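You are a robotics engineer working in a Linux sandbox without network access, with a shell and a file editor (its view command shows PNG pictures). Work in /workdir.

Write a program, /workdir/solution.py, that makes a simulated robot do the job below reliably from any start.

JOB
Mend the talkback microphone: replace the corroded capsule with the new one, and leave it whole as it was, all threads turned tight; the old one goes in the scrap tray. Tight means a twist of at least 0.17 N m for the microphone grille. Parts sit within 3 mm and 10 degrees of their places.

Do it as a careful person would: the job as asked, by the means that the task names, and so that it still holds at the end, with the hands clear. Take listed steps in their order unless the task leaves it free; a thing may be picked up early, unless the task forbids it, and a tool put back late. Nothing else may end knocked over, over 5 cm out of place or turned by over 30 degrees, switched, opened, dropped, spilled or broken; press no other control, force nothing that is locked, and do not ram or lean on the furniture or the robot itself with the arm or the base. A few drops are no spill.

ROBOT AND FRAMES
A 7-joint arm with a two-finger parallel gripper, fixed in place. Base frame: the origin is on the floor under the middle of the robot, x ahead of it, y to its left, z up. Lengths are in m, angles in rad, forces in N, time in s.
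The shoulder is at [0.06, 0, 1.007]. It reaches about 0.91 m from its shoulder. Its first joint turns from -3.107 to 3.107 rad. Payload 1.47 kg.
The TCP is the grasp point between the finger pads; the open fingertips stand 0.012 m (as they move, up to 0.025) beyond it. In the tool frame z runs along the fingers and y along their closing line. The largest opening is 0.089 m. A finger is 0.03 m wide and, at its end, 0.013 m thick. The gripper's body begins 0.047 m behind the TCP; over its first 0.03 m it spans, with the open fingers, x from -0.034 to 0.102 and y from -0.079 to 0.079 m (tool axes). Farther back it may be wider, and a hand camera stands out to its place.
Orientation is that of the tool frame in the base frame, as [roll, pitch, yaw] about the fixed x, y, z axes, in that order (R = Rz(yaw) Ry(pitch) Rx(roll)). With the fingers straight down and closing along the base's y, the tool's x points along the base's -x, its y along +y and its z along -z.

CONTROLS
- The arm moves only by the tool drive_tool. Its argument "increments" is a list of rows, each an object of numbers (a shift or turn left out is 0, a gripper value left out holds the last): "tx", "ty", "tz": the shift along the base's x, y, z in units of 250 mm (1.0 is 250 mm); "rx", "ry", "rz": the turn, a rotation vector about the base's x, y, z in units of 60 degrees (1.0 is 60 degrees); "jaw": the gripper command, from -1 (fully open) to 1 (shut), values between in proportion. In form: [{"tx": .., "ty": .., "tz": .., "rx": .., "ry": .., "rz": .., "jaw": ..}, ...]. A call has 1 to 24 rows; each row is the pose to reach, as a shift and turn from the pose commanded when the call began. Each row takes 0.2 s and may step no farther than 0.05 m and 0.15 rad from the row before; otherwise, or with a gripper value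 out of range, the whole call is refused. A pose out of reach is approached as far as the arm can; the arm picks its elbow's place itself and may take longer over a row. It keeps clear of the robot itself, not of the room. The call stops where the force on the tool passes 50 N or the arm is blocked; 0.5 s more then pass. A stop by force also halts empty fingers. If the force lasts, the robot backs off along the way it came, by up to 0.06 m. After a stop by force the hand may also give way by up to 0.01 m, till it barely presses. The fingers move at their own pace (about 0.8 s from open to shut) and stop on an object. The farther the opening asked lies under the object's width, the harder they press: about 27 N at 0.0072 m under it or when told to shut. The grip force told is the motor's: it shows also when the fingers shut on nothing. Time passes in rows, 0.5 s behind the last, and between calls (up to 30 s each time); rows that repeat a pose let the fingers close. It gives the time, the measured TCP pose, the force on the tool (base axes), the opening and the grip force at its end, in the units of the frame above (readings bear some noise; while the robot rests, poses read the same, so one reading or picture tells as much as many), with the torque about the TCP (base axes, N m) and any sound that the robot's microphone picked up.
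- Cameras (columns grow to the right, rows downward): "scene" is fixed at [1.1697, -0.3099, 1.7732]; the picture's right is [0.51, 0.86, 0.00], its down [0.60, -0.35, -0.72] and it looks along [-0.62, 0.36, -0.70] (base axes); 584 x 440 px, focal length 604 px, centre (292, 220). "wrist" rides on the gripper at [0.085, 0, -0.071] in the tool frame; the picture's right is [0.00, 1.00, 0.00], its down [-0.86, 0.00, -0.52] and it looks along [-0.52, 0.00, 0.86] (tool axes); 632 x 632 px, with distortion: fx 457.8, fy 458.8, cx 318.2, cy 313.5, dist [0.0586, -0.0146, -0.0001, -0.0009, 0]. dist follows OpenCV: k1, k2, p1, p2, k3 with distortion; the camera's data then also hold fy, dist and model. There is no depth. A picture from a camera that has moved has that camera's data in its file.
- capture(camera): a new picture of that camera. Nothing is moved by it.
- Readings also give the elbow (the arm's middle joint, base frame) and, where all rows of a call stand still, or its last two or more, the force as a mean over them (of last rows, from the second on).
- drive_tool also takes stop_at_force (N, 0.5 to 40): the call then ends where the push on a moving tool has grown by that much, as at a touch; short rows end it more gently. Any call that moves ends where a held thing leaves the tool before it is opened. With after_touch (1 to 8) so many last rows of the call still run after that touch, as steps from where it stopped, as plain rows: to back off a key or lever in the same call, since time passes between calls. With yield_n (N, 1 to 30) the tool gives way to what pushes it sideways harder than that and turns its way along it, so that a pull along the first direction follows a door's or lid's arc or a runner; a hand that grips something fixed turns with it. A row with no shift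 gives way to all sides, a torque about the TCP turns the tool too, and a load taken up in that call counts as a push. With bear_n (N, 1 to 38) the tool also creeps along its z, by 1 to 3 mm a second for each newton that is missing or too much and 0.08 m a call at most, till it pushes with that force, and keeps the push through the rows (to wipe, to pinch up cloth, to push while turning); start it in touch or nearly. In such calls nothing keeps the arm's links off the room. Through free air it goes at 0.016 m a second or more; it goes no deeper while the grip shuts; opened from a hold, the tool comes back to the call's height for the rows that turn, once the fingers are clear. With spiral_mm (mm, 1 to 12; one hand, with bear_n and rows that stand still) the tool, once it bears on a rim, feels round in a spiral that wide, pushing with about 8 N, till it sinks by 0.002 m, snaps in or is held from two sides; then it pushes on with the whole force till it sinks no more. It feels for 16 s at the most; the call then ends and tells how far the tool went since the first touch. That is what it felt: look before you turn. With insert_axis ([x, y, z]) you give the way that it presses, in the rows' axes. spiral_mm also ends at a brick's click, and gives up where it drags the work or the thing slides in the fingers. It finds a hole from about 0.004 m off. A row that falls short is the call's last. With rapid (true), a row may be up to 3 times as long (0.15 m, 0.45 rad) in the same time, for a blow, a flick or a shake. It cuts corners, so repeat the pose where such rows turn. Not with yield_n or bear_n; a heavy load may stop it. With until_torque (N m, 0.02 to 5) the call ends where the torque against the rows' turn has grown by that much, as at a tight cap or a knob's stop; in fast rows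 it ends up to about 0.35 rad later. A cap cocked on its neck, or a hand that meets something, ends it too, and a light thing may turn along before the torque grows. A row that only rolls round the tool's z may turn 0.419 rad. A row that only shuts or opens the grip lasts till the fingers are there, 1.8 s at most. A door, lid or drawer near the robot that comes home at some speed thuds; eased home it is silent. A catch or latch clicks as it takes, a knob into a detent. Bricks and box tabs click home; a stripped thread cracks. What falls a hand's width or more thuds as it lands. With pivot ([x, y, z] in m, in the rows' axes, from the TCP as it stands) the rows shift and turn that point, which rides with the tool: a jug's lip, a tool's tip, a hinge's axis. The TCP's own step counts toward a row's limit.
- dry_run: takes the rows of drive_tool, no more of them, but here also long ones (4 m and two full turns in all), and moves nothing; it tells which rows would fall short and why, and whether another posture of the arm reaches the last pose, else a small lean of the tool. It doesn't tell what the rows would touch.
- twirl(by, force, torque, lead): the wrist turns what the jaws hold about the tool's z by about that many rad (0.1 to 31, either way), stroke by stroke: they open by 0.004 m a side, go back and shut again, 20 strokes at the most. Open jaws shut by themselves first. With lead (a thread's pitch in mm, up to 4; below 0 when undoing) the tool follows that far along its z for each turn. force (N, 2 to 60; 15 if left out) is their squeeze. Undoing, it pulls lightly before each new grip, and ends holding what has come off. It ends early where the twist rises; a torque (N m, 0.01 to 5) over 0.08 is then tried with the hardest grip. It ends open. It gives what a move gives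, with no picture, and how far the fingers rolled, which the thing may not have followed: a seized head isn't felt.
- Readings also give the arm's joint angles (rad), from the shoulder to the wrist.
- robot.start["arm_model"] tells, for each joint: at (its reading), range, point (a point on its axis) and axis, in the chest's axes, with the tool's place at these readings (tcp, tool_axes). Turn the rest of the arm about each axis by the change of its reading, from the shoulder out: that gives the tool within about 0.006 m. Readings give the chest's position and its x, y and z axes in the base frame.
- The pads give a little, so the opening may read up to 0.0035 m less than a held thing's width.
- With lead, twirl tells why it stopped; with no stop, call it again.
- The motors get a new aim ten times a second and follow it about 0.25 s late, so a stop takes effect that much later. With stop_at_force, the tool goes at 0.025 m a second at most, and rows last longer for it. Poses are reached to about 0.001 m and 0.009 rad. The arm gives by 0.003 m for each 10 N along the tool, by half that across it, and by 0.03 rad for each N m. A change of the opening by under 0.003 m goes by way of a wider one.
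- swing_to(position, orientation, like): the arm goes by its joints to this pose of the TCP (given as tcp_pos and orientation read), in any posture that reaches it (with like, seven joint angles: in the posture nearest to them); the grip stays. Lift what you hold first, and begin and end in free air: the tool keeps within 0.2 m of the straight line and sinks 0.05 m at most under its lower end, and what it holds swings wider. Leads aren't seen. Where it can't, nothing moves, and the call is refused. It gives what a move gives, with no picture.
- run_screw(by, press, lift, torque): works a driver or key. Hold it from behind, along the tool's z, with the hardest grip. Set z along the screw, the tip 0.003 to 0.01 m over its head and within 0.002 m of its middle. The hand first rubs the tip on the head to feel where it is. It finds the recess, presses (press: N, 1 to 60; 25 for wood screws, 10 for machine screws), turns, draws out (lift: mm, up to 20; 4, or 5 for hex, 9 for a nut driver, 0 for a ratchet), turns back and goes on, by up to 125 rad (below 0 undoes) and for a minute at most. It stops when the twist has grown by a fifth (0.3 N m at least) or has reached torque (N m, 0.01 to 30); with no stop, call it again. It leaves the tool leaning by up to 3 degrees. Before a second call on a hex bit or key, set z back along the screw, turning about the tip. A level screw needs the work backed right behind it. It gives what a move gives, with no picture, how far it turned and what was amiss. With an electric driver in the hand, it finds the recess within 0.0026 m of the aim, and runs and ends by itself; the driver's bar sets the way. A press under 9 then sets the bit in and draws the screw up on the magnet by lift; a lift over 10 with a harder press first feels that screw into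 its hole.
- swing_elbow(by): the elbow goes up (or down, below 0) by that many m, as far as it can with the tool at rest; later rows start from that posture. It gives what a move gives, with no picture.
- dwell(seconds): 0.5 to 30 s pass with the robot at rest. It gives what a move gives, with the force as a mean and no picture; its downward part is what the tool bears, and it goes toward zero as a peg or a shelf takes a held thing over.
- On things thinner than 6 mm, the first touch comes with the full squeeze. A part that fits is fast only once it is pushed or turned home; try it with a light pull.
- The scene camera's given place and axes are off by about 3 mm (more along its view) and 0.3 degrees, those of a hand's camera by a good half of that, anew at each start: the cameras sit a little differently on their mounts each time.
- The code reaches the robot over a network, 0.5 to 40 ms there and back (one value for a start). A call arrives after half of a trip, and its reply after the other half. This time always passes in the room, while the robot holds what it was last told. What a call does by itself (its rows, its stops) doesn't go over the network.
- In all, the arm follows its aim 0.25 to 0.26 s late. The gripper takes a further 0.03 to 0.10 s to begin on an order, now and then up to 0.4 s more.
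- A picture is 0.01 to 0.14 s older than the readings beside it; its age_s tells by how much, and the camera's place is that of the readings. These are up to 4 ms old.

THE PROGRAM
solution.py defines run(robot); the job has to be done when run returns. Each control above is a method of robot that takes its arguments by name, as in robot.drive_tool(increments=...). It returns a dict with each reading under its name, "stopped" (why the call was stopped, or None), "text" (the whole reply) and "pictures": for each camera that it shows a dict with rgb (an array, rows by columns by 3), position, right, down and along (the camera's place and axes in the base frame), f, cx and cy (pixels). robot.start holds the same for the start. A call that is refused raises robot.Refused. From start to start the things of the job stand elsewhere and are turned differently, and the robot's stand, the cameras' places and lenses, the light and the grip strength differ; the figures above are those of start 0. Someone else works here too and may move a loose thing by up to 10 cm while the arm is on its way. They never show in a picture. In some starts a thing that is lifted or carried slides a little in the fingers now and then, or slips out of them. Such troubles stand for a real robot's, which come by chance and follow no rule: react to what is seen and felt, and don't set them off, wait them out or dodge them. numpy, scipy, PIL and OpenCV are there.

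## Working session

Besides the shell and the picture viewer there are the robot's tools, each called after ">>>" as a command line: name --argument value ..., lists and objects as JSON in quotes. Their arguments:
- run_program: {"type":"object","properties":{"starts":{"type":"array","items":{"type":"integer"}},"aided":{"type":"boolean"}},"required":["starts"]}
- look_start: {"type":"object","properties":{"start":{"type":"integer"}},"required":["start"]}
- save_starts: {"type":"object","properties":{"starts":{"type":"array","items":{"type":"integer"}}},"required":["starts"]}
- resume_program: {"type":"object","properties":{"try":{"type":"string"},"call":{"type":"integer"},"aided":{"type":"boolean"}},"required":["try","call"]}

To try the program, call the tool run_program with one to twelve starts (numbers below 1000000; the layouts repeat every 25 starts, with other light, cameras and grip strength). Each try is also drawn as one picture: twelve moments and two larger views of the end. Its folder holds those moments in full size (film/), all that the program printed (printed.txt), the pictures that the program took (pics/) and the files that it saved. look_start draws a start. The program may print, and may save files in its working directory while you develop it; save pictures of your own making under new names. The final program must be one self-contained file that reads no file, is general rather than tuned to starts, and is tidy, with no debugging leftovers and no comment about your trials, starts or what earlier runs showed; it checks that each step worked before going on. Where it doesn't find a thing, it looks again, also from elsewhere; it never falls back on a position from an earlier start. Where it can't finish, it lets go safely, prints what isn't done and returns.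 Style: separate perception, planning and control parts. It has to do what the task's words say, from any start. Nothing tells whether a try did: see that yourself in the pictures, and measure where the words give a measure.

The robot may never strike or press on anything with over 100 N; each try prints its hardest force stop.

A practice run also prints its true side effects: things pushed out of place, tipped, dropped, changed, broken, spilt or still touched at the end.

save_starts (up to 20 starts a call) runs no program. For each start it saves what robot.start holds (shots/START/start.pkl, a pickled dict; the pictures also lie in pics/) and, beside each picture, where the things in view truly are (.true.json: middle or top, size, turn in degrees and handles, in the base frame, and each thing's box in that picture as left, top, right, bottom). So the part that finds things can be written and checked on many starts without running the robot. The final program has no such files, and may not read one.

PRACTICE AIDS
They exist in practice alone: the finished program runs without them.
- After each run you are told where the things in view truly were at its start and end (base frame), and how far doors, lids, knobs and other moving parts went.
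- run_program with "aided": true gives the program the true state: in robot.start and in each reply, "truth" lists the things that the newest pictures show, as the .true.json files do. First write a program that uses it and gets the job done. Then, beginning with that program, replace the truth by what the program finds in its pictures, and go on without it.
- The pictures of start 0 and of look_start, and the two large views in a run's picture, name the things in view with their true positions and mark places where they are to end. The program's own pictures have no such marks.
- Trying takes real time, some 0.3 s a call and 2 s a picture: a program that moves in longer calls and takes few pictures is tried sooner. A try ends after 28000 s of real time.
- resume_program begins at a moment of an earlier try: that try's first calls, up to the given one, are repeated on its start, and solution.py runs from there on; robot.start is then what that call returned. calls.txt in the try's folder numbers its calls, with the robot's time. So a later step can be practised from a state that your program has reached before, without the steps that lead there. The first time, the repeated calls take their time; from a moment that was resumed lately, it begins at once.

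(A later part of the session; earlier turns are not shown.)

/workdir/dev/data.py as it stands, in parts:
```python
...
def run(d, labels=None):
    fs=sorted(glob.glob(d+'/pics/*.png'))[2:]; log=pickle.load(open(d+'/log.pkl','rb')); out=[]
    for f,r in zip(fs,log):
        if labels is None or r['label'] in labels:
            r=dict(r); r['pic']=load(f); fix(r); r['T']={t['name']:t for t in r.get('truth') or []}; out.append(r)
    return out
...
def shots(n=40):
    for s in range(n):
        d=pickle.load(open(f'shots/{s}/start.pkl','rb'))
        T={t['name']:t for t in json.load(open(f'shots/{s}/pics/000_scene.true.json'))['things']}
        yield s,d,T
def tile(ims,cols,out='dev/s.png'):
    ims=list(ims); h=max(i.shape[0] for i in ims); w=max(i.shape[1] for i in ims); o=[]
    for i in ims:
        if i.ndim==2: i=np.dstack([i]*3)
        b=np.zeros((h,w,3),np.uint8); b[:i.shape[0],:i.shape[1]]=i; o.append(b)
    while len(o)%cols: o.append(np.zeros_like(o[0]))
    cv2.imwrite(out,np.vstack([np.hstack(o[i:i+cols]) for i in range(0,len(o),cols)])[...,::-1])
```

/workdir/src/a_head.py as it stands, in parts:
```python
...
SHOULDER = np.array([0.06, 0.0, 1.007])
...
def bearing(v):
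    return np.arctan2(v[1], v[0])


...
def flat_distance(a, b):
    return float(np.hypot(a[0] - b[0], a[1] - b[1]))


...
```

```bash
cd /workdir; cat dev/P.py dev/data.py; cat dev/aided_v1.py; cat dev/t_find.py dev/t_held.py dev/t_survey.py; ls runs; cat solution.py
```

```text
import sys,glob; sys.path.insert(0,'dev')
from data import *
exec(open('src/a_head.py').read())
for f in sorted(glob.glob('src/[b-h]_*.py')): exec(compile(open(f).read(),f,'exec'))
np.set_printoptions(precision=2,suppress=True,linewidth=200)
PG=Part('grille',GRILLE,grille_edges,mesh_map); PN=Part('new',CAPSULE,new_capsule_edges,blue_map); PO=Part('old',CAPSULE,old_capsule_edges,brown_map)
NAME={'grille':'microphone grille','new':'new capsule','old':'corroded capsule'}
def mid(part,p): return p((.0302 if part is PG else .0205)*UP)
import glob, pickle, json, numpy as np, cv2
def load(f):
    d=json.load(open(f.replace('.png','.json'))); d['rgb']=cv2.imread(f)[...,::-1].copy(); d['file']=f; return d
def fix(r):
    from scipy.spatial.transform import Rotation as R
    if r['cam']=='wrist': r['pic']['position']=np.array(r['pos'])+R.from_euler('xyz',r['ori']).apply([.085,0,-.071])
def run(d, labels=None):
    fs=sorted(glob.glob(d+'/pics/*.png'))[2:]; log=pickle.load(open(d+'/log.pkl','rb')); out=[]
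    for f,r in zip(fs,log):
        if labels is None or r['label'] in labels:
            r=dict(r); r['pic']=load(f); fix(r); r['T']={t['name']:t for t in r.get('truth') or []}; out.append(r)
    return out
def runs(pat, labels=None):
    for d in sorted(glob.glob('runs/'+pat)):
        yield d.split('/')[-1], run(d,labels)
def shots(n=40):
    for s in range(n):
        d=pickle.load(open(f'shots/{s}/start.pkl','rb'))
        T={t['name']:t for t in json.load(open(f'shots/{s}/pics/000_scene.true.json'))['things']}
        yield s,d,T
def tile(ims,cols,out='dev/s.png'):
    ims=list(ims); h=max(i.shape[0] for i in ims); w=max(i.shape[1] for i in ims); o=[]
    for i in ims:
        if i.ndim==2: i=np.dstack([i]*3)
        b=np.zeros((h,w,3),np.uint8); b[:i.shape[0],:i.shape[1]]=i; o.append(b)
    while len(o)%cols: o.append(np.zeros_like(o[0]))
    cv2.imwrite(out,np.vstack([np.hstack(o[i:i+cols]) for i in range(0,len(o),cols)])[...,::-1])
import numpy as np, cv2, pickle
from scipy.spatial.transform import Rotation as Rot

def down(heading, lean=0.0):
    """fingers down, the camera looks along heading; lean>0 tips the fingers forward"""
    return (Rot.from_euler('z', heading) * Rot.from_euler('y', -lean) * Rot.from_matrix(np.diag([-1.,1,-1])))

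class Arm:
    def __init__(s, robot):
        s.robot=robot; s.last=robot.start; s.jaw=None
    @property
    def pos(s): return np.array(s.last['tcp_pos'])
    @property
    def rot(s): return Rot.from_euler('xyz', s.last['orientation'])
    def log(s, tag):
        r=s.last
        ex=[l[:60] for l in r['text'].split('\n') if l.split(':')[0] not in ('time','tcp_pos','orientation','force','wrist_torque','gripper_width','grip_force','joint angles','elbow','chest position','chest axes') and not l.startswith('joints allow')]
        print(tag, r['time'], r['tcp_pos'],r['orientation'],'F',r['force'],'Tz',r['wrist_torque'][2],'w',r['gripper_width'],'g',r['grip_force'],'j7',r['joint angles'][6],ex)
    def rows(s, d, rv, step=0.04, turn=0.14, jaw=None):
        n=max(1,int(np.ceil(max(np.linalg.norm(d)/step, np.linalg.norm(rv)/turn))))
        out=[]
        for i in range(1,n+1):
            a=np.asarray(d)*i/n/0.25; b=np.asarray(rv)*i/n/(np.pi/3)
            r=dict(zip(('tx','ty','tz','rx','ry','rz'),map(float,[*a,*b])))
            if jaw is not None: r['jaw']=jaw
            out.append(r)
        return out
    def shift(s,d,rv=(0,0,0),step=0.04,turn=0.14,jaw=None,hold=0,**kw):
        d=np.asarray(d,float); rv=np.asarray(rv,float)
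        n=len(s.rows(d,rv,step,turn))
        k=int(np.ceil(n/(24-hold)))
        for i in range(k):
            rows=s.rows(d/k,rv/k,step,turn,jaw)
            if i==k-1: rows+= [rows[-1]]*hold
            s.last=s.robot.drive_tool(increments=rows,**kw)
            if s.last['stopped']: break
        return s.last
    def goto(s,p,R=None,**kw):
        rv=np.zeros(3) if R is None else (R*s.rot.inv()).as_rotvec()
        return s.shift(np.asarray(p)-s.pos,rv,**kw)
    def fine(s,p,R=None):
        s.goto(p,R); s.goto(p,R)
    def grip(s,jaw):
        s.last=s.robot.drive_tool(increments=[{'jaw':jaw}]); return s.last
    def call(s,name,**kw):
        s.last=getattr(s.robot,name)(**kw); return s.last
    def snap(s,cam='wrist'):
        s.cap=s.robot.capture(camera=cam); return s.cap['pictures'][cam]
def thing(r,name):
    t=r['truth']
    if isinstance(t,dict): t=t.get('things',t)
    for x in t:
        if x['name'].startswith(name): return x
def brief(a):
    print('   TRUTH',[(t['name'][:9],t.get('centre'),t.get('yaw'),t.get('tilt')) for t in a.cap['truth'] if t['name'][:5] in ('micro','talkb','new c','corro')])
def tq(a,n=6):
    T=[];F=[]
    for i in range(n):
        r=a.call('dwell',seconds=0.5); T.append(r['wrist_torque']); F.append(r['force'])
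    return np.round(np.mean(T,0),3), np.round(np.mean(F,0),1)
def yaws(a):
    a.snap(); return [(t['name'][:5],t['centre'][2],t.get('yaw')) for t in a.cap['truth'] if t['name'][:5] in ('micro','talkb')]
Z=np.array([0,0,1.])
def wrap(x): return (x+np.pi)%(2*np.pi)-np.pi
class Lost(Exception): pass
class A(Arm):
    rec=[]
    def look(s,label,cam='wrist'):
        p=s.snap(cam); s.rec.append(dict(label=label,cam=cam,pos=s.pos,ori=s.last['orientation'],width=s.last['gripper_width'],truth=s.cap['truth']))
        pickle.dump(s.rec,open('log.pkl','wb'))
        for t in s.cap['truth']:
            old=s.known.get(t['name'])
            s.known[t['name']]=t
    def xy(s,n):
        t=s.known[n]; return np.array(t.get('centre',t.get('top')))*[1,1,0]
    def go(s,p,h=None,**kw):
        rv=np.zeros(3)
        if h is not None:
            x=s.rot.apply([-1,0,0]); h0=np.arctan2(x[1],x[0]); r0=np.arctan2(s.pos[1],s.pos[0]-.06); r1=np.arctan2(p[1],p[0]-.06)
            rel0=-np.pi-s.last['joint angles'][6]; rel0+=wrap(h0-r0-rel0)
            rel1=(h-r1)%(2*np.pi)-2*np.pi
            turn=rel1+r1-rel0-r0
            if abs(turn)>1.2:
                s.shift([0,0,0],turn*Z*0.8,turn=0.41); s.check()
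            s.goto(p,down(h),**kw)
        else: s.goto(p,**kw)
        s.check()
    def check(s):
        if s.last['stopped'] and 'as much as was asked' not in s.last['stopped']:
            s.log('STOP'); print(s.last['stopped'])
        if s.held and s.last['gripper_width']<0.015: raise Lost()
def safe(h,p):
    r=np.arctan2(p[1],p[0]-.06); rel=wrap(h-r)
    return h if abs(rel)>0.3 else r+0.3*np.sign(rel)
def run(robot):
    a=A(robot); a.known={t['name']:t for t in robot.start['truth']}; a.held=None
    try: job(a)
    except Lost:
        a.log('LOST '+a.held); a.look('lost'); a.look('lost','scene'); brief(a); a.call('dwell',seconds=3); a.grip(-1); a.goto(a.pos*[1,1,0]+0.98*Z); a.look('lost'); a.look('lost','scene'); brief(a)
def job(a):
    m=a.xy('talkback microphone'); rad=np.arctan2(m[1],m[0]-.06); u=np.array([np.cos(rad),np.sin(rad),0])
    a.go(m-0.10*u+1.10*Z,rad-0.35); a.look('over')
    m=a.xy('talkback microphone'); rad=np.arctan2(m[1],m[0]-.06)
    a.go(m+0.95*Z,rad-0.4); a.look('mic')
    a.go(m+0.95*Z,rad-0.4-np.pi); a.look('mic')
    a.go(m+0.95*Z,rad-2*np.pi+0.5); a.look('mic')
    m=a.xy('talkback microphone')
    a.grip(-0.45); a.go(m+0.90*Z); a.go(m+0.895*Z)
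    for k in range(4):
        a.grip(1); a.shift(0.0008*Z,5.2*Z,turn=0.41); a.check()
        if k<3: a.grip(-0.4); a.shift(0*Z,-5.2*Z,turn=0.41)
    a.log('undone'); a.look('grille_in_hand'); a.held='grille'
    a.shift(0.012*Z,step=0.004,stop_at_force=5); a.log('pull'); a.check()
    a.go(m+0.955*Z); a.look('grille_in_hand')
    c=a.xy('new capsule'); t=a.xy('talk scrap')
    side=(m-t)/np.linalg.norm(m-t); back=np.array([side[1],-side[0],0])
    best=None
    for ang in np.arange(0,6.28,0.1):
      for d in (0.115,0.14):
        g=m+d*np.array([np.cos(ang),np.sin(ang),0])
        if np.linalg.norm(g-c)<0.095 or (g-m)@side<0.02 or np.hypot(g[0]-.06,g[1])>0.69: continue
        sc=(g-m)@back-d
        if best is None or sc>best[0]: best=(sc,g)
    g=best[1]; v=g-m; hg=np.arctan2(v[1],v[0])+np.pi; hg=safe(hg,g)
    a.go(g+0.955*Z,hg); a.go(g+0.815*Z); a.look('grille_in_hand')
    a.shift(-0.025*Z,step=0.003,stop_at_force=3); a.log('grille down'); a.check(); a.held=None
    a.grip(-0.6); a.go(g+0.86*Z); a.look('grille_on_desk'); a.go(g+0.95*Z)
    hm=safe(np.radians(a.known['talkback microphone']['yaw']+90),m)
    a.go(m+0.95*Z,hm); a.look('old'); m=a.xy('talkback microphone'); a.grip(-0.1); a.go(m+0.905*Z); a.go(m+0.90*Z); a.grip(1); a.look('old_in_hand'); a.held='old'
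    a.shift(0.02*Z,step=0.004); a.log('pulled'); a.check(); a.go(m+0.93*Z); a.look('old_in_hand')
    t=a.xy('talk scrap'); ht=safe(hm,t)
    a.go(t+0.93*Z,ht); a.look('tray'); t=a.xy('talk scrap'); a.go(t+0.82*Z); a.shift(-0.025*Z,step=0.003,stop_at_force=3); a.log('old down'); a.check(); a.held=None
    a.grip(0); a.go(t+0.92*Z); a.grip(-1); a.look('tray_after')
    a.go(m+0.92*Z,hm); a.look('socket'); a.go(m+0.92*Z,rad+np.pi); a.look('socket')
    c=a.xy('new capsule'); hc=np.radians(a.known['new capsule']['yaw']+90)
    a.go(c+0.92*Z,safe(hc,c)); a.look('new'); c=a.xy('new capsule'); hc=np.radians(a.known['new capsule']['yaw']+90)
    hm=np.radians(a.known['talkback microphone']['yaw']+90)
    for dl in (0,-0.15,0.15,-0.3,0.3,-0.45,0.45,-0.6,0.6):
        if safe(hc+dl,c)==hc+dl and safe(hm+dl,m)==hm+dl: break
    a.go(c+0.845*Z,hc+dl); a.look('new'); a.grip(0); a.go(c+0.809*Z); a.go(c+0.809*Z); a.grip(1); a.look('new_in_hand'); a.held='new'
    a.shift(0.012*Z,step=0.003); a.check(); a.go(c+0.92*Z); m=a.xy('talkback microphone'); a.go(m+0.92*Z,hm+dl); a.look('new_in_hand'); brief(a)
    for i in range(5):
        e=(a.xy('talkback microphone')-a.xy('new capsule')); 
        if i==0: tgt=a.pos+e; tgt[2]=0.910
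        if np.linalg.norm((tgt-a.pos)[:2])<0.0006 and a.pos[2]<0.912: break
        a.go(tgt)
    a.log('aim'); a.shift(-0.02*Z,step=0.002,stop_at_force=14); a.log('push'); a.check(); a.held=None
    if a.pos[2]>0.9025:
        a.last=a.robot.drive_tool(increments=[{}]*3,bear_n=10,spiral_mm=3); a.log('spiral'); print(a.last['text'][-300:])
    a.grip(0); a.go(m+0.95*Z); a.look('new_in_mic'); brief(a); a.grip(-0.7)
    a.go(g+0.95*Z,hg); a.look('grille_on_desk'); g=a.xy('microphone grille'); a.go(g+0.86*Z); a.look('grille_on_desk'); a.go(g+0.80*Z); a.go(g+0.80*Z); a.grip(1); a.look('grille_in_hand'); a.held='grille'
    a.go(g+0.96*Z); a.go(m+0.96*Z,rad-0.5); a.look('grille_in_hand'); brief(a)
    a.go(m+0.955*Z); a.shift(-0.065*Z,step=0.005,stop_at_force=4); a.log('seat'); a.check(); a.held=None; a.look('grille_in_hand'); brief(a)
    for k in range(5):
        a.shift(-0.0008*Z,-5.0*Z,turn=0.15 if k>2 else 0.41,**(dict(until_torque=0.1) if k>2 else {})); 
        if a.last['stopped']: a.log('stroke'); break
        a.grip(-0.4); a.shift(0*Z,5.0*Z,turn=0.41); a.grip(1)
    for i in range(10):
        T,F=tq(a,4); print('T',T[2],end=' ')
        if T[2]>0.22: break
        a.shift(0*Z,-np.clip((0.24-T[2])/0.5,0.03,0.15)*Z)
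    a.grip(-0.7); a.go(m+0.96*Z); a.look('end'); brief(a)
exec(open('dev/v3.py').read().split("if __name__")[0])
import time
for part,lab in ((PN,'over'),(PG,'grille_on_desk'),(PO,'tray_after'),(PG,'lost')):
    print(part.name,lab)
    for i,(n,rs) in enumerate(runs('013*',[lab])):
        for r in rs[:2]:
            t=r['T'].get(NAME[part.name])
            if r['cam']!='wrist' or t is None: continue
            v=View(r['pic'],E[i]); t0=time.time(); f=find_part(v,part,r['pos'],.4)
            print(' ',n[9:],' '.join('%.2f/%dmm/%d°'%(s,1000*np.linalg.norm(mid(part,p)-t['centre']),np.degrees(p.tilt)) for p,s in f[:3]),'%.1fs'%(time.time()-t0),end=' |')
    print()
A=[]
for i,(n,rs) in enumerate(runs('013*',['grille_in_hand','new_in_hand','old_in_hand'])):
    for r in rs:
        part={'g':PG,'n':PN,'o':PO}[r['label'][0]]; t=r['T'].get(NAME[part.name])
        if t is None: continue
        v=View(r['pic'],E[i]); tool=Pose(r['pos'],Rotation.from_euler('xyz',r['ori']).as_matrix())
        h,s=measure_held(v,part,tool,Pose.along([0.003,0,.045],[0,0,-1.])); p=tool*h
        A.append((part.name,s,1000*np.linalg.norm(mid(part,p)-t['centre']),np.degrees(p.tilt)))
for k in ('grille','new','old'):
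    a=np.array([x[1:] for x in A if x[0]==k]); print(k,np.percentile(a,[0,10,50,90,100],axis=0).T)
exec(open('dev/v3.py').read().split("if __name__")[0])
import time
A=[]
for i,(n,rs) in enumerate(runs('013*',['grille_in_hand','new_in_hand','old_in_hand'])):
    for r in rs:
        part={'g':PG,'n':PN,'o':PO}[r['label'][0]]; t=r['T'].get(NAME[part.name])
        if t is None: continue
        v=View(r['pic'],E[i]); tool=Pose(r['pos'],Rotation.from_euler('xyz',r['ori']).as_matrix())
        h,s=measure_held(v,part,tool,Pose.along([0.003,0,.045],[0,0,-1.])); p=tool*h
        if part is PG and np.degrees(p.tilt)>2.5: print(n,r['pos'][2],s,np.degrees(p.tilt),t['tilt'],1000*(mid(part,p)-t['centre']))
        A.append((part.name,s,1000*np.linalg.norm(mid(part,p)-t['centre']),np.degrees(p.tilt)))
for k in ('grille','new','old'):
    a=np.array([x[1:] for x in A if x[0]==k]); print(k,np.percentile(a,[0,10,50,90,100],axis=0).T)
exec(open('dev/v3.py').read().split("if __name__")[0])
import time
ims=[]
for i,(n,rs) in enumerate(runs('013*',['over'])):
    t0=time.time(); r=rs[0]; v=View(r['pic']); m=find_bases(v,r['pos'],.45)[0][0]; tr=find_trays(v,m,.4); c=find_card(v,m)
    hid=np.zeros((632,632),np.uint8); cv2.fillConvexPoly(hid,np.array([[0,430],[75,375],[125,385],[155,490],[100,632],[0,632]]),1); hid|=hid[:,::-1]
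    B=BenchMap(v,m,hid); p,d=B.front_edge(); T=r['T']['talk scrap']
    print(n,'tray',(tr[0][0].origin-T['top'])[:2]*1000,'%.0f %.3f'%(np.degrees(wrap(2*(bearing(tr[0][0].axes[:,0])-np.radians(T['yaw'])))/2),tr[0][1]),'card',None if c is None else '%.3f %.0f'%((c.origin-p)@d,np.degrees(bearing(c.axes[:,0]))),'back %.0f micdepth %.3f'%(np.degrees(bearing(d)),(m-p)@d),'%.1fs'%(time.time()-t0))
    im=g(B.plan.of(v.rgb))*B.plan.seen[...,None]; im[B.bare]=im[B.bare]*[.6,1,.6]+[0,20,0]; cv2.polylines(im,[B.border],True,(255,0,0))
    if c is not None: cv2.polylines(im,[np.round((v.on_level(v.project(c(CARD_CORNERS)),BENCH)-B.plan.corner)[:,:2]/.003).astype(int)],True,(0,0,255))
    ims.append(cv2.resize(im,None,fx=1.3,fy=1.3))
tile(ims,4)
for s,d,T in shots():
    v=View(d['pictures']['scene']); tr=find_trays(v,[.3,0.1,0],.8); print(s,[(int(1000*flat_distance(p.origin,T['talk scrap']['top'])),int(f*1000)) for p,f in tr],end='; ')
002_start1
004_start1
005_start1
006_start1
007_start1
008_start1
009_start1
010_start1
011_start1
012_start18
013_start0
013_start1
013_start10
013_start11
013_start13
013_start2
013_start3
013_start5
013_start6
013_start7
013_start8
013_start9
014_start7
import numpy as np, cv2, pickle
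from scipy.spatial.transform import Rotation as Rot

def down(heading, lean=0.0):
    """fingers down, the camera looks along heading; lean>0 tips the fingers forward"""
    return (Rot.from_euler('z', heading) * Rot.from_euler('y', -lean) * Rot.from_matrix(np.diag([-1.,1,-1])))

class Arm:
    def __init__(s, robot):
        s.robot=robot; s.last=robot.start; s.jaw=None
    @property
    def pos(s): return np.array(s.last['tcp_pos'])
    @property
    def rot(s): return Rot.from_euler('xyz', s.last['orientation'])
    def log(s, tag):
        r=s.last
        ex=[l[:60] for l in r['text'].split('\n') if l.split(':')[0] not in ('time','tcp_pos','orientation','force','wrist_torque','gripper_width','grip_force','joint angles','elbow','chest position','chest axes') and not l.startswith('joints allow')]
        print(tag, r['time'], r['tcp_pos'],r['orientation'],'F',r['force'],'Tz',r['wrist_torque'][2],'w',r['gripper_width'],'g',r['grip_force'],'j7',r['joint angles'][6],ex)
    def rows(s, d, rv, step=0.04, turn=0.14, jaw=None):
        n=max(1,int(np.ceil(max(np.linalg.norm(d)/step, np.linalg.norm(rv)/turn))))
        out=[]
        for i in range(1,n+1):
            a=np.asarray(d)*i/n/0.25; b=np.asarray(rv)*i/n/(np.pi/3)
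            r=dict(zip(('tx','ty','tz','rx','ry','rz'),map(float,[*a,*b])))
            if jaw is not None: r['jaw']=jaw
            out.append(r)
        return out
    def shift(s,d,rv=(0,0,0),step=0.04,turn=0.14,jaw=None,hold=0,**kw):
        d=np.asarray(d,float); rv=np.asarray(rv,float)
        n=len(s.rows(d,rv,step,turn))
        k=int(np.ceil(n/(24-hold)))
        for i in range(k):
            rows=s.rows(d/k,rv/k,step,turn,jaw)
            if i==k-1: rows+= [rows[-1]]*hold
            s.last=s.robot.drive_tool(increments=rows,**kw)
            if s.last['stopped']: break
        return s.last
    def goto(s,p,R=None,**kw):
        rv=np.zeros(3) if R is None else (R*s.rot.inv()).as_rotvec()
        return s.shift(np.asarray(p)-s.pos,rv,**kw)
    def fine(s,p,R=None):
        s.goto(p,R); s.goto(p,R)
    def grip(s,jaw):
        s.last=s.robot.drive_tool(increments=[{'jaw':jaw}]); return s.last
    def call(s,name,**kw):
        s.last=getattr(s.robot,name)(**kw); return s.last
    def snap(s,cam='wrist'):
        s.cap=s.robot.capture(camera=cam); return s.cap['pictures'][cam]
def thing(r,name):
    t=r['truth']
    if isinstance(t,dict): t=t.get('things',t)
    for x in t:
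        if x['name'].startswith(name): return x
def brief(a):
    print('   TRUTH',[(t['name'][:9],t.get('centre'),t.get('yaw'),t.get('tilt')) for t in a.cap['truth'] if t['name'][:5] in ('micro','talkb','new c','corro')])
def tq(a,n=6):
    T=[];F=[]
    for i in range(n):
        r=a.call('dwell',seconds=0.5); T.append(r['wrist_torque']); F.append(r['force'])
    return np.round(np.mean(T,0),3), np.round(np.mean(F,0),1)
def yaws(a):
    a.snap(); return [(t['name'][:5],t['centre'][2],t.get('yaw')) for t in a.cap['truth'] if t['name'][:5] in ('micro','talkb')]
Z=np.array([0,0,1.])
def run(robot):
    a=Arm(robot); T={t['name']:t for t in robot.start['truth']}
    m=np.array(T['talkback microphone']['centre'])*[1,1,0]; rad=np.arctan2(m[1],m[0]-.06)
    a.goto(m+0.96*Z,down(rad+0.5)); a.grip(-0.45); a.goto(m+0.90*Z)
    for i in range(6):
        a.goto(m+0.895*Z,down(rad+0.5)); print('settle',np.round((a.pos-m-0.895*Z)*1000,1),np.round((a.rot*down(rad+0.5).inv()).as_rotvec()*1000),end=' | ')
    a.grip(1); print(); print(tq(a))
    for i in range(4):
        a.shift(0.0007*Z); print('up',a.pos[2],tq(a,3)[1],end=' ')
    print(); a.shift(-0.0028*Z)
    for k in range(4):
        a.last=robot.drive_tool(increments=[{}]*3,bear_n=6); a.log('bear')
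        a.shift(0*Z,5.2*Z,turn=0.41 if k else 0.3,bear_n=6); a.log('stroke'); print(yaws(a))
        if k<3: a.grip(-0.4); a.shift(0*Z,-5.2*Z,turn=0.41); a.goto(m+(0.896+0.0008*k)*Z,down(rad+0.5)); a.grip(1)
    a.shift(0.003*Z); a.log('unload'); a.shift(0.012*Z,step=0.003,stop_at_force=3); a.log('pull'); print(yaws(a))
    a.shift(-0.02*Z,step=0.003,stop_at_force=3); a.log('seat')
    for k in range(5):
        a.last=robot.drive_tool(increments=[{}]*3,bear_n=6)
        a.last=robot.drive_tool(increments=a.rows(0*Z,-(5.0 if k<3 else 3.4)*Z,turn=0.41 if k<3 else 0.15),bear_n=6,until_torque=0.15); a.log('stroke'); print(yaws(a))
        if a.last['stopped']: break
        a.grip(-0.4); a.shift(0*Z,(5.0 if k<3 else 3.4)*Z,turn=0.41); a.goto(m+(0.897-0.0008*k)*Z); a.grip(1)
    print({k:v for k,v in a.last.items() if k not in('pictures','truth')})
    for i in range(7):
        print(tq(a,4),a.last['orientation'][2],yaws(a)); a.last=robot.drive_tool(increments=a.rows(0*Z,-0.08*Z)*2,bear_n=6)
    a.grip(-0.6); a.goto(m+0.96*Z); print(yaws(a))
    print(robot.dry_run(increments=a.rows([0.2,0.1,0],[0,0,0]))['text'][:900])
```

View /workdir/start0/pics/000_scene.png

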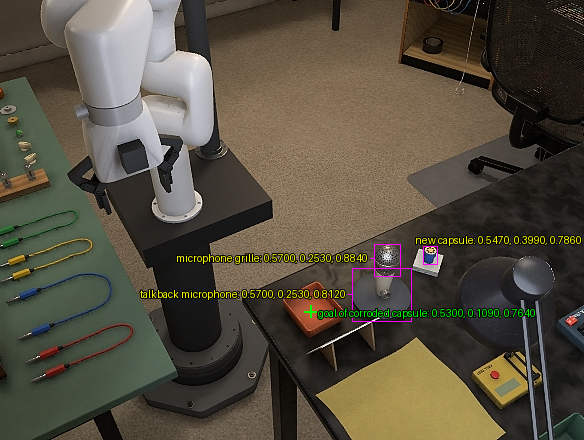

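```bash
cd /workdir; cat dev/v3.py dev/sheet.py; python3 - <<'E'
exec(open('dev/P.py').read())
rs=run('runs/013_start2')
print([r['label'] for r in rs])
tile([cv2.resize(r['pic']['rgb'],None,fx=.5,fy=.5,interpolation=cv2.INTER_AREA) for r in rs],6)
E
```

```text
exec(open('dev/P.py').read())
import pickle
E,LM=pickle.load(open('dev/cal.pkl','rb'))
def g(x): return (255*(np.clip(x,0,255)/255.)**0.6).astype(np.uint8)
def meridian(v,p,zmax,rmax,res=1e-4):
    # plane through the axis, facing the camera
    side=unit(np.cross(p.axis,v.origin-p.origin))
    Z,R=np.meshgrid(np.arange(zmax,-.012,-res),np.arange(-rmax,rmax,res),indexing='ij')
    im=g(v.sample(v.rgb,v.project(p.origin+Z[...,None]*p.axis+R[...,None]*side)))
    return im
def overlay(v,p,prof,k=4,half=125):
    c=v.project(p(prof[len(prof)//2][0]*UP)); x0,y0=int(c[0]-half),int(c[1]-half)
    M=np.array([[k,0,-x0*k],[0,k,-y0*k]],float); im=cv2.warpAffine(g(v.rgb),M,(2*half*k,2*half*k),flags=cv2.INTER_CUBIC)
    for z,r in prof:
        px=(v.project(p(z*UP+r*level(np.linspace(0,2*np.pi,90))))-[x0,y0])*k
        for q in px: cv2.circle(im,tuple(np.round(q).astype(int)),1,(0,255,0),-1)
    return im
if __name__=='__main__':
  ims=[]
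  names=[n for n,_ in runs('013*',[])]
  i=names.index('013_start10'); rs=run('runs/013_start10')
  r=[r for r in rs if r['label']=='new_in_hand'][1]; v=View(r['pic'],E[i]); p,_=measure_capsule(v)
  ims.append(overlay(v,p,[(.008,.011),(.021,.011),(.021,.0135),(.041,.0135)],k=5,half=95))
  r=[r for r in rs if r['label']=='new_in_mic'][0]; v=View(r['pic'],E[i]); p,_=measure_capsule(v)
  ims.append(overlay(v,p,[(-.003,.0185),(-.003,.015),(.008,.015),(.008,.011),(.021,.011),(.021,.0135),(.041,.0135)],k=7,half=68))
  tile(ims,2)
import sys, glob, cv2, numpy as np
# sheet.py out cols size files...
out=sys.argv[1]; cols=int(sys.argv[2]); sz=int(sys.argv[3]); fs=sys.argv[4:]
ims=[]
for f in fs:
    a=cv2.imread(f); h,w=a.shape[:2]; k=sz/max(h,w); a=cv2.resize(a,None,fx=k,fy=k,interpolation=cv2.INTER_AREA if k<1 else cv2.INTER_CUBIC)
    b=np.zeros((sz,sz,3),np.uint8); b[:a.shape[0],:a.shape[1]]=a[:sz,:sz]; cv2.putText(b,f.split('/')[1][:14]+' '+f.split('/')[-1][:9],(3,14),0,0.45,(0,255,0),1); ims.append(b)
while len(ims)%cols: ims.append(np.zeros_like(ims[0]))
cv2.imwrite(out,np.vstack([np.hstack(ims[i:i+cols]) for i in range(0,len(ims),cols)]))
['over', 'mic', 'mic', 'mic', 'grille_in_hand', 'grille_in_hand', 'grille_in_hand', 'grille_on_desk', 'old', 'old_in_hand', 'old_in_hand', 'tray', 'tray_after', 'socket', 'socket', 'new', 'new', 'new_in_hand', 'new_in_hand', 'new_in_mic', 'grille_on_desk', 'grille_on_desk', 'grille_in_hand', 'grille_in_hand', 'grille_in_hand', 'end']
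```

View /workdir/dev/s.png

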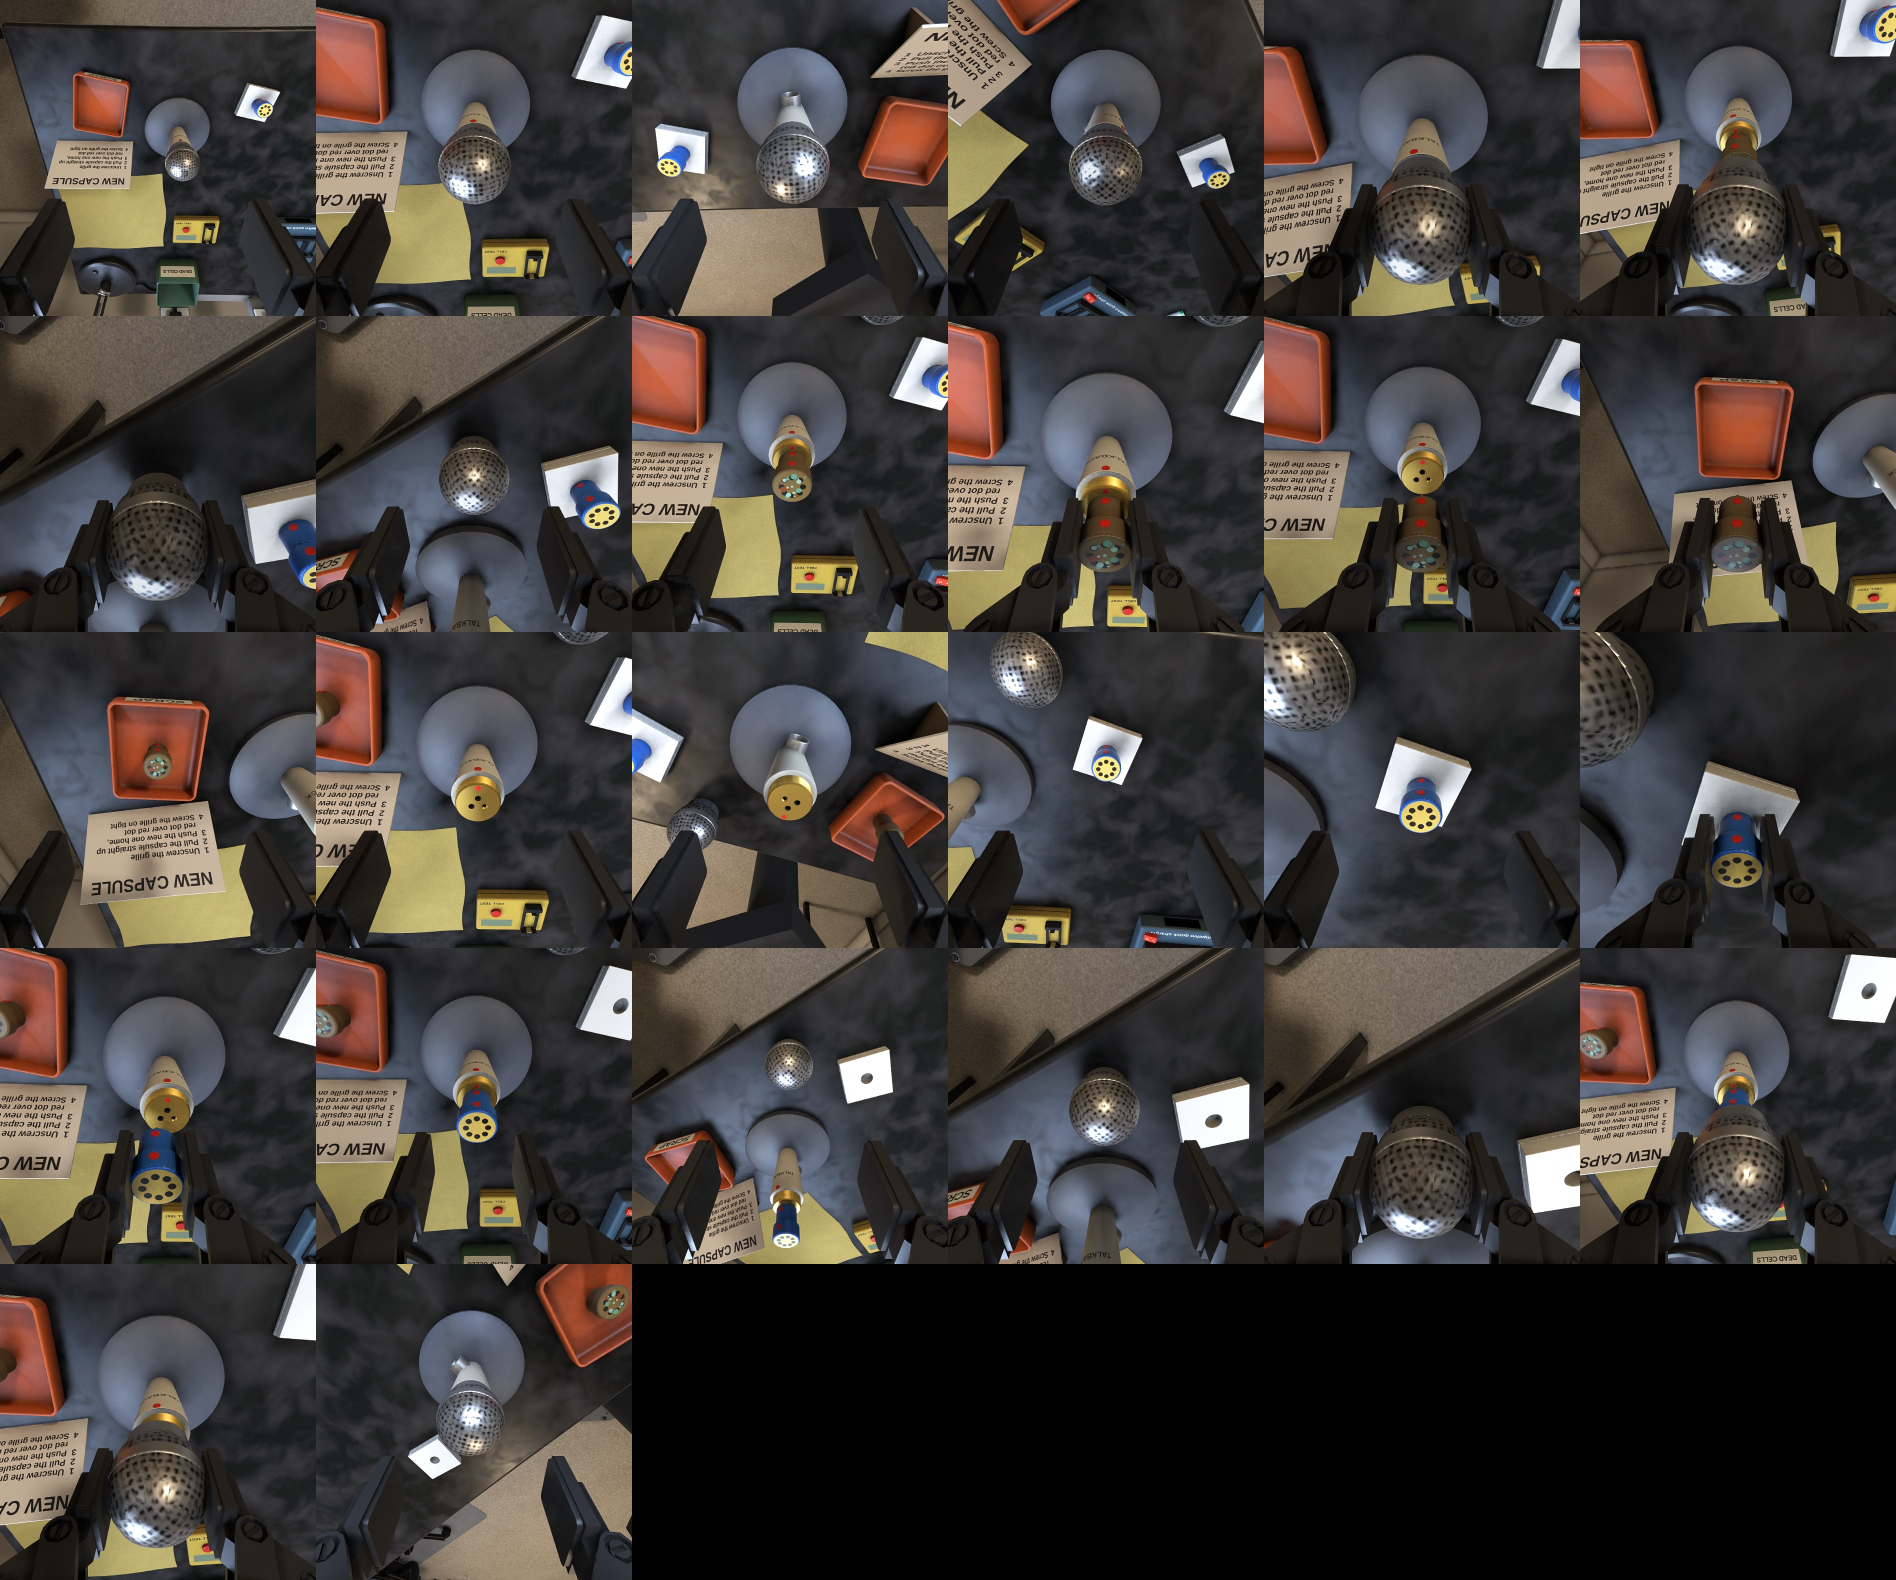

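```bash
cd /workdir; python3 dev/t_find.py; python3 - <<'E'
exec(open('dev/P.py').read())
for s,d,T in shots(25):
    m=np.array(T['talkback microphone']['centre']); c=np.array(T['new capsule']['centre']); t=np.array(T['talk scrap']['top'])
    f=lambda p:'%.2f@%4.0f'%(flat_distance(p,SHOULDER),np.degrees(bearing(p-SHOULDER)))
    print(s,'mic',f(m),'cap',f(c),'tray',f(t),'m-c %.3f m-t %.3f c-t %.3f'%(flat_distance(m,c),flat_distance(m,t),flat_distance(c,t)),'tcp',f(np.array(d['tcp_pos'])),d['tcp_pos'][2],'j7',d['joint angles'][6], 'dots', [int((T[k]['yaw']-90-np.degrees(bearing(p-SHOULDER)))%360) for k,p in (('talkback microphone',m),('new capsule',c))])
E
```

```text
new over
  0 1.63/6mm/1° 0.6s |  1 1.66/6mm/1° 0.96/368mm/80° 1.0s |  10 1.74/16mm/81° 0.5s |  11 1.70/7mm/0° 0.87/339mm/80° 0.86/311mm/81° 1.7s |  13 1.70/6mm/0° 0.4s |  2 1.54/6mm/0° 0.4s |  3 1.55/6mm/0° 0.93/381mm/80° 0.8s |  5 1.67/4mm/0° 0.89/466mm/80° 0.7s |  6 1.67/8mm/1° 1.66/8mm/1° 0.8s |  7 1.63/7mm/0° 0.93/323mm/79° 0.9s |  8 1.72/6mm/0° 0.5s |  9 1.62/6mm/0° 0.5s |
grille grille_on_desk
  1 1.57/0mm/0° 0.53/246mm/88° 0.51/239mm/90° 2.9s |  1 1.62/0mm/1° 0.59/245mm/89° 0.56/399mm/91° 2.1s |  10 1.86/0mm/0° 0.66/233mm/89° 0.51/238mm/90° 2.9s |  10 1.86/1mm/0° 0.80/324mm/89° 0.59/258mm/93° 2.9s |  11 1.71/0mm/1° 0.56/257mm/89° 0.50/151mm/90° 3.1s |  11 1.66/4mm/7° 0.61/258mm/90° 0.55/429mm/89° 2.6s |  13 1.81/0mm/0° 0.73/217mm/89° 0.55/222mm/89° 3.4s |  13 1.78/0mm/0° 0.75/276mm/88° 0.53/117mm/88° 2.4s |  2 1.76/2mm/1° 0.80/237mm/89° 0.65/227mm/93° 3.0s |  2 1.74/0mm/0° 0.92/285mm/90° 0.88/325mm/87° 2.5s |  3 1.78/0mm/0° 0.65/217mm/89° 0.45/210mm/89° 2.8s |  3 1.67/2mm/168° 0.51/408mm/90° 0.50/407mm/91° 2.4s |  5 1.63/0mm/0° 0.56/240mm/89° 0.41/131mm/88° 3.2s |  5 1.50/1mm/5° 0.67/289mm/92° 0.52/246mm/87°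 2.8s |  6 1.62/0mm/1° 0.54/276mm/89° 0.48/231mm/88° 2.8s |  7 1.67/0mm/1° 0.59/221mm/89° 0.51/217mm/89° 3.5s |  7 1.61/2mm/8° 0.74/260mm/90° 0.50/406mm/90° 2.3s |  8 1.89/0mm/0° 0.55/202mm/89° 0.55/243mm/89° 2.7s |  8 1.93/0mm/0° 0.72/318mm/88° 0.59/273mm/90° 2.4s |  9 1.67/2mm/1° 0.54/239mm/90° 0.51/252mm/89° 2.6s |  9 1.67/0mm/1° 0.87/436mm/90° 0.77/441mm/90° 2.3s |
old tray_after
  1 1.39/4mm/2° 1.06/368mm/84° 0.77/280mm/83° 2.1s |  10 1.56/2mm/2° 0.82/352mm/81° 0.80/356mm/78° 2.7s |  11 1.62/2mm/2° 0.99/392mm/78° 0.77/192mm/0° 2.4s |  13 1.59/1mm/1° 0.80/388mm/80° 0.79/310mm/5° 2.5s |  2 1.36/3mm/2° 0.70/281mm/79° 1.4s |  3 1.49/3mm/2° 0.80/202mm/80° 0.68/223mm/80° 2.8s |  5 1.62/3mm/3° 1.07/214mm/81° 1.06/349mm/5° 2.1s |  6 1.62/4mm/3° 0.84/379mm/81° 0.77/302mm/5° 2.5s |  7 1.34/4mm/2° 0.7s |  8 1.56/4mm/3° 0.67/352mm/80° 0.61/324mm/81° 2.4s |  9 1.61/3mm/3° 0.69/180mm/79° 0.62/300mm/79° 2.6s |
grille lost
  0 1.22/2mm/92° 0.70/277mm/89° 0.68/232mm/90° 2.4s |  6 1.55/0mm/0° 0.64/234mm/89° 0.53/160mm/89° 2.4s |
0 mic 0.57@  26 cap 0.63@  39 tray 0.48@  13 m-c 0.148 m-t 0.149 c-t 0.290 tcp 0.42@ -24 1.1558 j7 2.674 dots [137, 198]
1 mic 0.60@  20 cap 0.68@  32 tray 0.55@   3 m-c 0.161 m-t 0.172 c-t 0.333 tcp 0.38@  42 1.1471 j7 -2.395 dots [128, 136]
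2 mic 0.63@  66 cap 0.65@  79 tray 0.55@  54 m-c 0.148 m-t 0.146 c-t 0.277 tcp 0.47@ 105 1.1492 j7 -1.314 dots [162, 152]
3 mic 0.57@  21 cap 0.62@  33 tray 0.55@   5 m-c 0.127 m-t 0.162 c-t 0.289 tcp 0.34@  25 1.1154 j7 -2.403 dots [146, 164]
4 mic 0.68@  18 cap 0.77@  30 tray 0.63@   3 m-c 0.173 m-t 0.179 c-t 0.352 tcp 0.40@  -1 1.143 j7 -2.421 dots [188, 186]
5 mic 0.58@  28 cap 0.50@  44 tray 0.42@  17 m-c 0.167 m-t 0.179 c-t 0.224 tcp 0.49@  52 1.1093 j7 -2.238 dots [153, 133]
6 mic 0.55@  25 cap 0.67@  39 tray 0.46@  12 m-c 0.193 m-t 0.146 c-t 0.338 tcp 0.32@   4 1.0691 j7 -2.41 dots [152, 145]
7 mic 0.59@  17 cap 0.65@  29 tray 0.50@   0 m-c 0.138 m-t 0.188 c-t 0.321 tcp 0.45@ -30 1.1323 j7 2.625 dots [149, 182]
8 mic 0.61@  25 cap 0.68@  39 tray 0.55@  12 m-c 0.172 m-t 0.145 c-t 0.314 tcp 0.36@  25 1.1509 j7 -2.464 dots [149, 134]
9 mic 0.55@  28 cap 0.59@  43 tray 0.46@  11 m-c 0.147 m-t 0.177 c-t 0.310 tcp 0.37@ -12 1.0982 j7 2.812 dots [149, 158]
10 mic 0.55@  71 cap 0.68@  84 tray 0.49@  53 m-c 0.187 m-t 0.173 c-t 0.358 tcp 0.39@ 110 1.1511 j7 -1.229 dots [172, 162]
11 mic 0.55@  16 cap 0.62@  27 tray 0.45@  -3 m-c 0.131 m-t 0.195 c-t 0.325 tcp 0.49@  66 1.1444 j7 -1.991 dots [168, 181]
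12 mic 0.51@  18 cap 0.69@  22 tray 0.47@  -0 m-c 0.183 m-t 0.155 c-t 0.308 tcp 0.44@  62 1.0556 j7 -2.059 dots [180, 177]
13 mic 0.57@  27 cap 0.65@  36 tray 0.49@   9 m-c 0.124 m-t 0.180 c-t 0.304 tcp 0.30@  29 1.1259 j7 -2.445 dots [165, 168]
14 mic 0.65@  23 cap 0.67@  38 tray 0.54@   7 m-c 0.177 m-t 0.197 c-t 0.350 tcp 0.48@  68 1.0646 j7 -1.946 dots [164, 128]
15 mic 0.55@  74 cap 0.66@  82 tray 0.49@  54 m-c 0.132 m-t 0.190 c-t 0.318 tcp 0.44@  34 1.1454 j7 -2.545 dots [162, 173]
16 mic 0.61@  16 cap 0.66@  28 tray 0.59@   1 m-c 0.140 m-t 0.156 c-t 0.296 tcp 0.30@  15 1.1428 j7 -2.431 dots [174, 160]
17 mic 0.63@  25 cap 0.65@  38 tray 0.53@  12 m-c 0.137 m-t 0.168 c-t 0.288 tcp 0.40@  27 1.0562 j7 -2.468 dots [164, 168]
18 mic 0.67@ -29 cap 0.81@ -21 tray 0.64@ -43 m-c 0.184 m-t 0.164 c-t 0.335 tcp 0.42@ -38 1.0743 j7 2.482 dots [167, 210]
19 mic 0.51@  69 cap 0.62@  81 tray 0.40@  49 m-c 0.157 m-t 0.194 c-t 0.351 tcp 0.46@  77 1.1062 j7 -1.805 dots [143, 192]
20 mic 0.57@  28 cap 0.63@  41 tray 0.49@  13 m-c 0.146 m-t 0.163 c-t 0.302 tcp 0.36@   8 1.1371 j7 -2.484 dots [127, 183]
21 mic 0.57@  27 cap 0.61@  15 tray 0.51@   6 m-c 0.125 m-t 0.205 c-t 0.130 tcp 0.33@  10 1.1352 j7 -2.428 dots [205, 254]
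22 mic 0.68@  23 cap 0.70@  37 tray 0.57@  10 m-c 0.169 m-t 0.179 c-t 0.320 tcp 0.32@   1 1.071 j7 -2.419 dots [164, 186]
23 mic 0.53@  18 cap 0.64@  28 tray 0.53@   0 m-c 0.146 m-t 0.164 c-t 0.299 tcp 0.38@  -8 1.0877 j7 -2.698 dots [181, 162]
24 mic 0.52@  32 cap 0.56@  49 tray 0.44@  16 m-c 0.164 m-t 0.157 c-t 0.303 tcp 0.48@  31 1.1329 j7 -2.601 dots [162, 164]Traceback (most recent call last):
  File "/workdir/dev/t_find.py", line 18, in <module>
    h,s=measure_held(v,part,tool,Pose.along([0.003,0,.045],[0,0,-1.])); p=tool*h
    ^^^
TypeError: cannot unpack non-iterable Pose object
```

```bash
cd /workdir; python3 - <<'E'
exec(open('dev/P.py').read())
for s,d,T in shots(2):
    for k,t in T.items(): print(k,{a:b for a,b in t.items() if a not in('name','box')})
    print(d.keys()); print(d['text'][-600:])
E
cat runs/014_start7/printed.txt | tail -12 | cut -c1-900; ls runs/014_start7
```

```text
talkback microphone {'centre': [0.57, 0.253, 0.812], 'size': [0.124, 0.124, 0.105], 'yaw': -106.0, 'tilt': 0, 'foot_top_z': [0.76, 0.865]}
new capsule {'centre': [0.547, 0.399, 0.786], 'size': [0.027, 0.027, 0.041], 'yaw': -32.0, 'tilt': 0, 'foot_top_z': [0.766, 0.807]}
microphone grille {'centre': [0.57, 0.253, 0.884], 'size': [0.05, 0.05, 0.06], 'yaw': -106.0, 'tilt': 0, 'foot_top_z': [0.854, 0.915]}
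talk scrap {'top': [0.53, 0.109, 0.764], 'size': [0.084, 0.094], 'yaw': -88.0}
dict_keys(['stopped', 'text', 'time', 'tcp_pos', 'orientation', 'force', 'wrist_torque', 'gripper_width', 'grip_force', 'joint angles', 'elbow', 'chest position', 'chest axes', 'pictures', 'arm_model'])
time: 0.0
tcp_pos: [0.4458, -0.1689, 1.1558]
orientation: [-3.142, 0.0, 3.141]
force: [0.8, -0.7, -0.7]
wrist_torque: [-0.01, 0.01, 0.05]
gripper_width: 0.089
grip_force: 0.1
joint angles: [-0.855, -0.164, 0.387, 1.66, 0.061, 1.634, 2.674]
elbow: [0.0732, 0.014, 1.3051]
chest position: [-0.0001, -0.0, 1.0071]
chest axes: [[1.0, 0.0, 0.0], [0.0, 1.0, 0.0], [0.0, 0.0, 1.0]]
talkback microphone {'centre': [0.622, 0.204, 0.812], 'size': [0.124, 0.124, 0.105], 'yaw': -122.0, 'tilt': 0, 'foot_top_z': [0.76, 0.865]}
new capsule {'centre': [0.636, 0.364, 0.786], 'size': [0.027, 0.027, 0.041], 'yaw': -101.0, 'tilt': 0, 'foot_top_z': [0.766, 0.807]}
microphone grille {'centre': [0.622, 0.204, 0.884], 'size': [0.05, 0.05, 0.06], 'yaw': -122.0, 'tilt': 0, 'foot_top_z': [0.854, 0.915]}
talk scrap {'top': [0.613, 0.032, 0.764], 'size': [0.084, 0.094], 'yaw': -93.0}
dict_keys(['stopped', 'text', 'time', 'tcp_pos', 'orientation', 'force', 'wrist_torque', 'gripper_width', 'grip_force', 'joint angles', 'elbow', 'chest position', 'chest axes', 'pictures', 'arm_model'])
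time: 0.0
tcp_pos: [0.3416, 0.2543, 1.1471]
orientation: [-3.141, 0.0, 3.141]
force: [0.3, 0.6, -0.2]
wrist_torque: [-0.02, 0.01, 0.01]
gripper_width: 0.0889
grip_force: 0.1
joint angles: [0.785, -0.298, -0.04, 1.827, -0.012, 1.611, -2.395]
elbow: [0.0345, -0.0261, 1.3013]
chest position: [-0.0002, -0.0, 1.0068]
chest axes: [[1.0, 0.0, 0.0], [0.0, 1.0, 0.0], [0.0, 0.0, 1.0]]
stroke 129.4 [0.6261, 0.1752, 0.895] [3.142, 0.001, 2.353] F [0.8, 0.9, 1.1] Tz -0.17 w 0.0485 g 26.1 j7 -1.88 ['stopped in row 5: the torque grew by the amount asked; the c']
[('talkb', 0.812, -103.0), ('micro', 0.884, 1.0)]
{'stopped': 'stopped in row 5: the torque grew by the amount asked; the commanded pose is now the measured one', 'text': "time: 129.4\ntcp_pos: [0.6261, 0.1752, 0.895]\norientation: [3.142, 0.001, 2.353]\nforce: [0.8, 0.9, 1.1]\nwrist_torque: [-0.03, 0.0, -0.17]\ngripper_width: 0.0485\ngrip_force: 26.1\njoint angles: [-0.101, 0.525, 0.499, 1.606, -0.278, 1.08, -1.88]\nelbow: [0.2473, 0.0052, 1.2358]\njoints allow a turn about the tool's z of: [5.236, -1.571]\nchest position: [-0.0001, -0.0001, 1.007]\nchest axes: [[1.0, 0.0, 0.0], [0.0, 1.0, 0.0], [0.0, 0.0, 1.0]]\nstopped in row 5: the torque grew by the amount asked; the commanded pose is now the measured one", 'time': 129.4, 'tcp_pos': [0.6261, 0.1752, 0.895], 'orientation': [3.142, 0.001, 2.353], 'force': [0.8, 0.9, 1.1], 'wrist_torque': [-0.03, 0.0, -0.17], 'gripper_width': 0.0485, 'grip_force': 26.1, 'joint angles': [-0.101, 0.525,
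(array([-0.002,  0.015, -0.162]), array([ 1.2, -0.6,  0. ])) 2.353 [('talkb', 0.812, -103.0), ('micro', 0.884, 1.0)]
(array([-0.025,  0.128,  0.298]), array([-1.7, -2. ,  6.2])) 2.286 [('talkb', 0.812, -103.0), ('micro', 0.884, -3.0)]
(array([-0.02 ,  0.11 ,  0.258]), array([-2.4, -2.4,  6.4])) 2.212 [('talkb', 0.812, -103.0), ('micro', 0.884, -7.0)]
(array([-0.017,  0.095,  0.715]), array([-1.8, -2.2,  5.6])) 2.142 [('talkb', 0.812, -104.0), ('micro', 0.884, -10.0)]
(array([-0.038,  0.028,  0.605]), array([ 0.1, -0.7,  4. ])) 2.058 [('talkb', 0.812, -105.0), ('micro', 0.884, -11.0)]
(array([-0.028,  0.01 ,  0.525]), array([-0.1, -0.6,  4.5])) 1.974 [('talkb', 0.812, -105.0), ('micro', 0.884, -11.0)]
(array([-0.025,  0.102,  0.42 ]), array([-2.4, -0.8,  5.6])) 1.897 [('talkb', 0.812, -105.0), ('micro', 0.884, -11.0)]
[('talkb', 0.812, -105.0), ('micro', 0.884, -11.0)]
would fall short: row 3, 4, 5, 6 (row 3: the arm is stretched; short by 0.009 m and 0.0 rad; no clear posture reaches the last pose from here)
calls.txt
film
film.png
pics
printed.txt
solution.py
```

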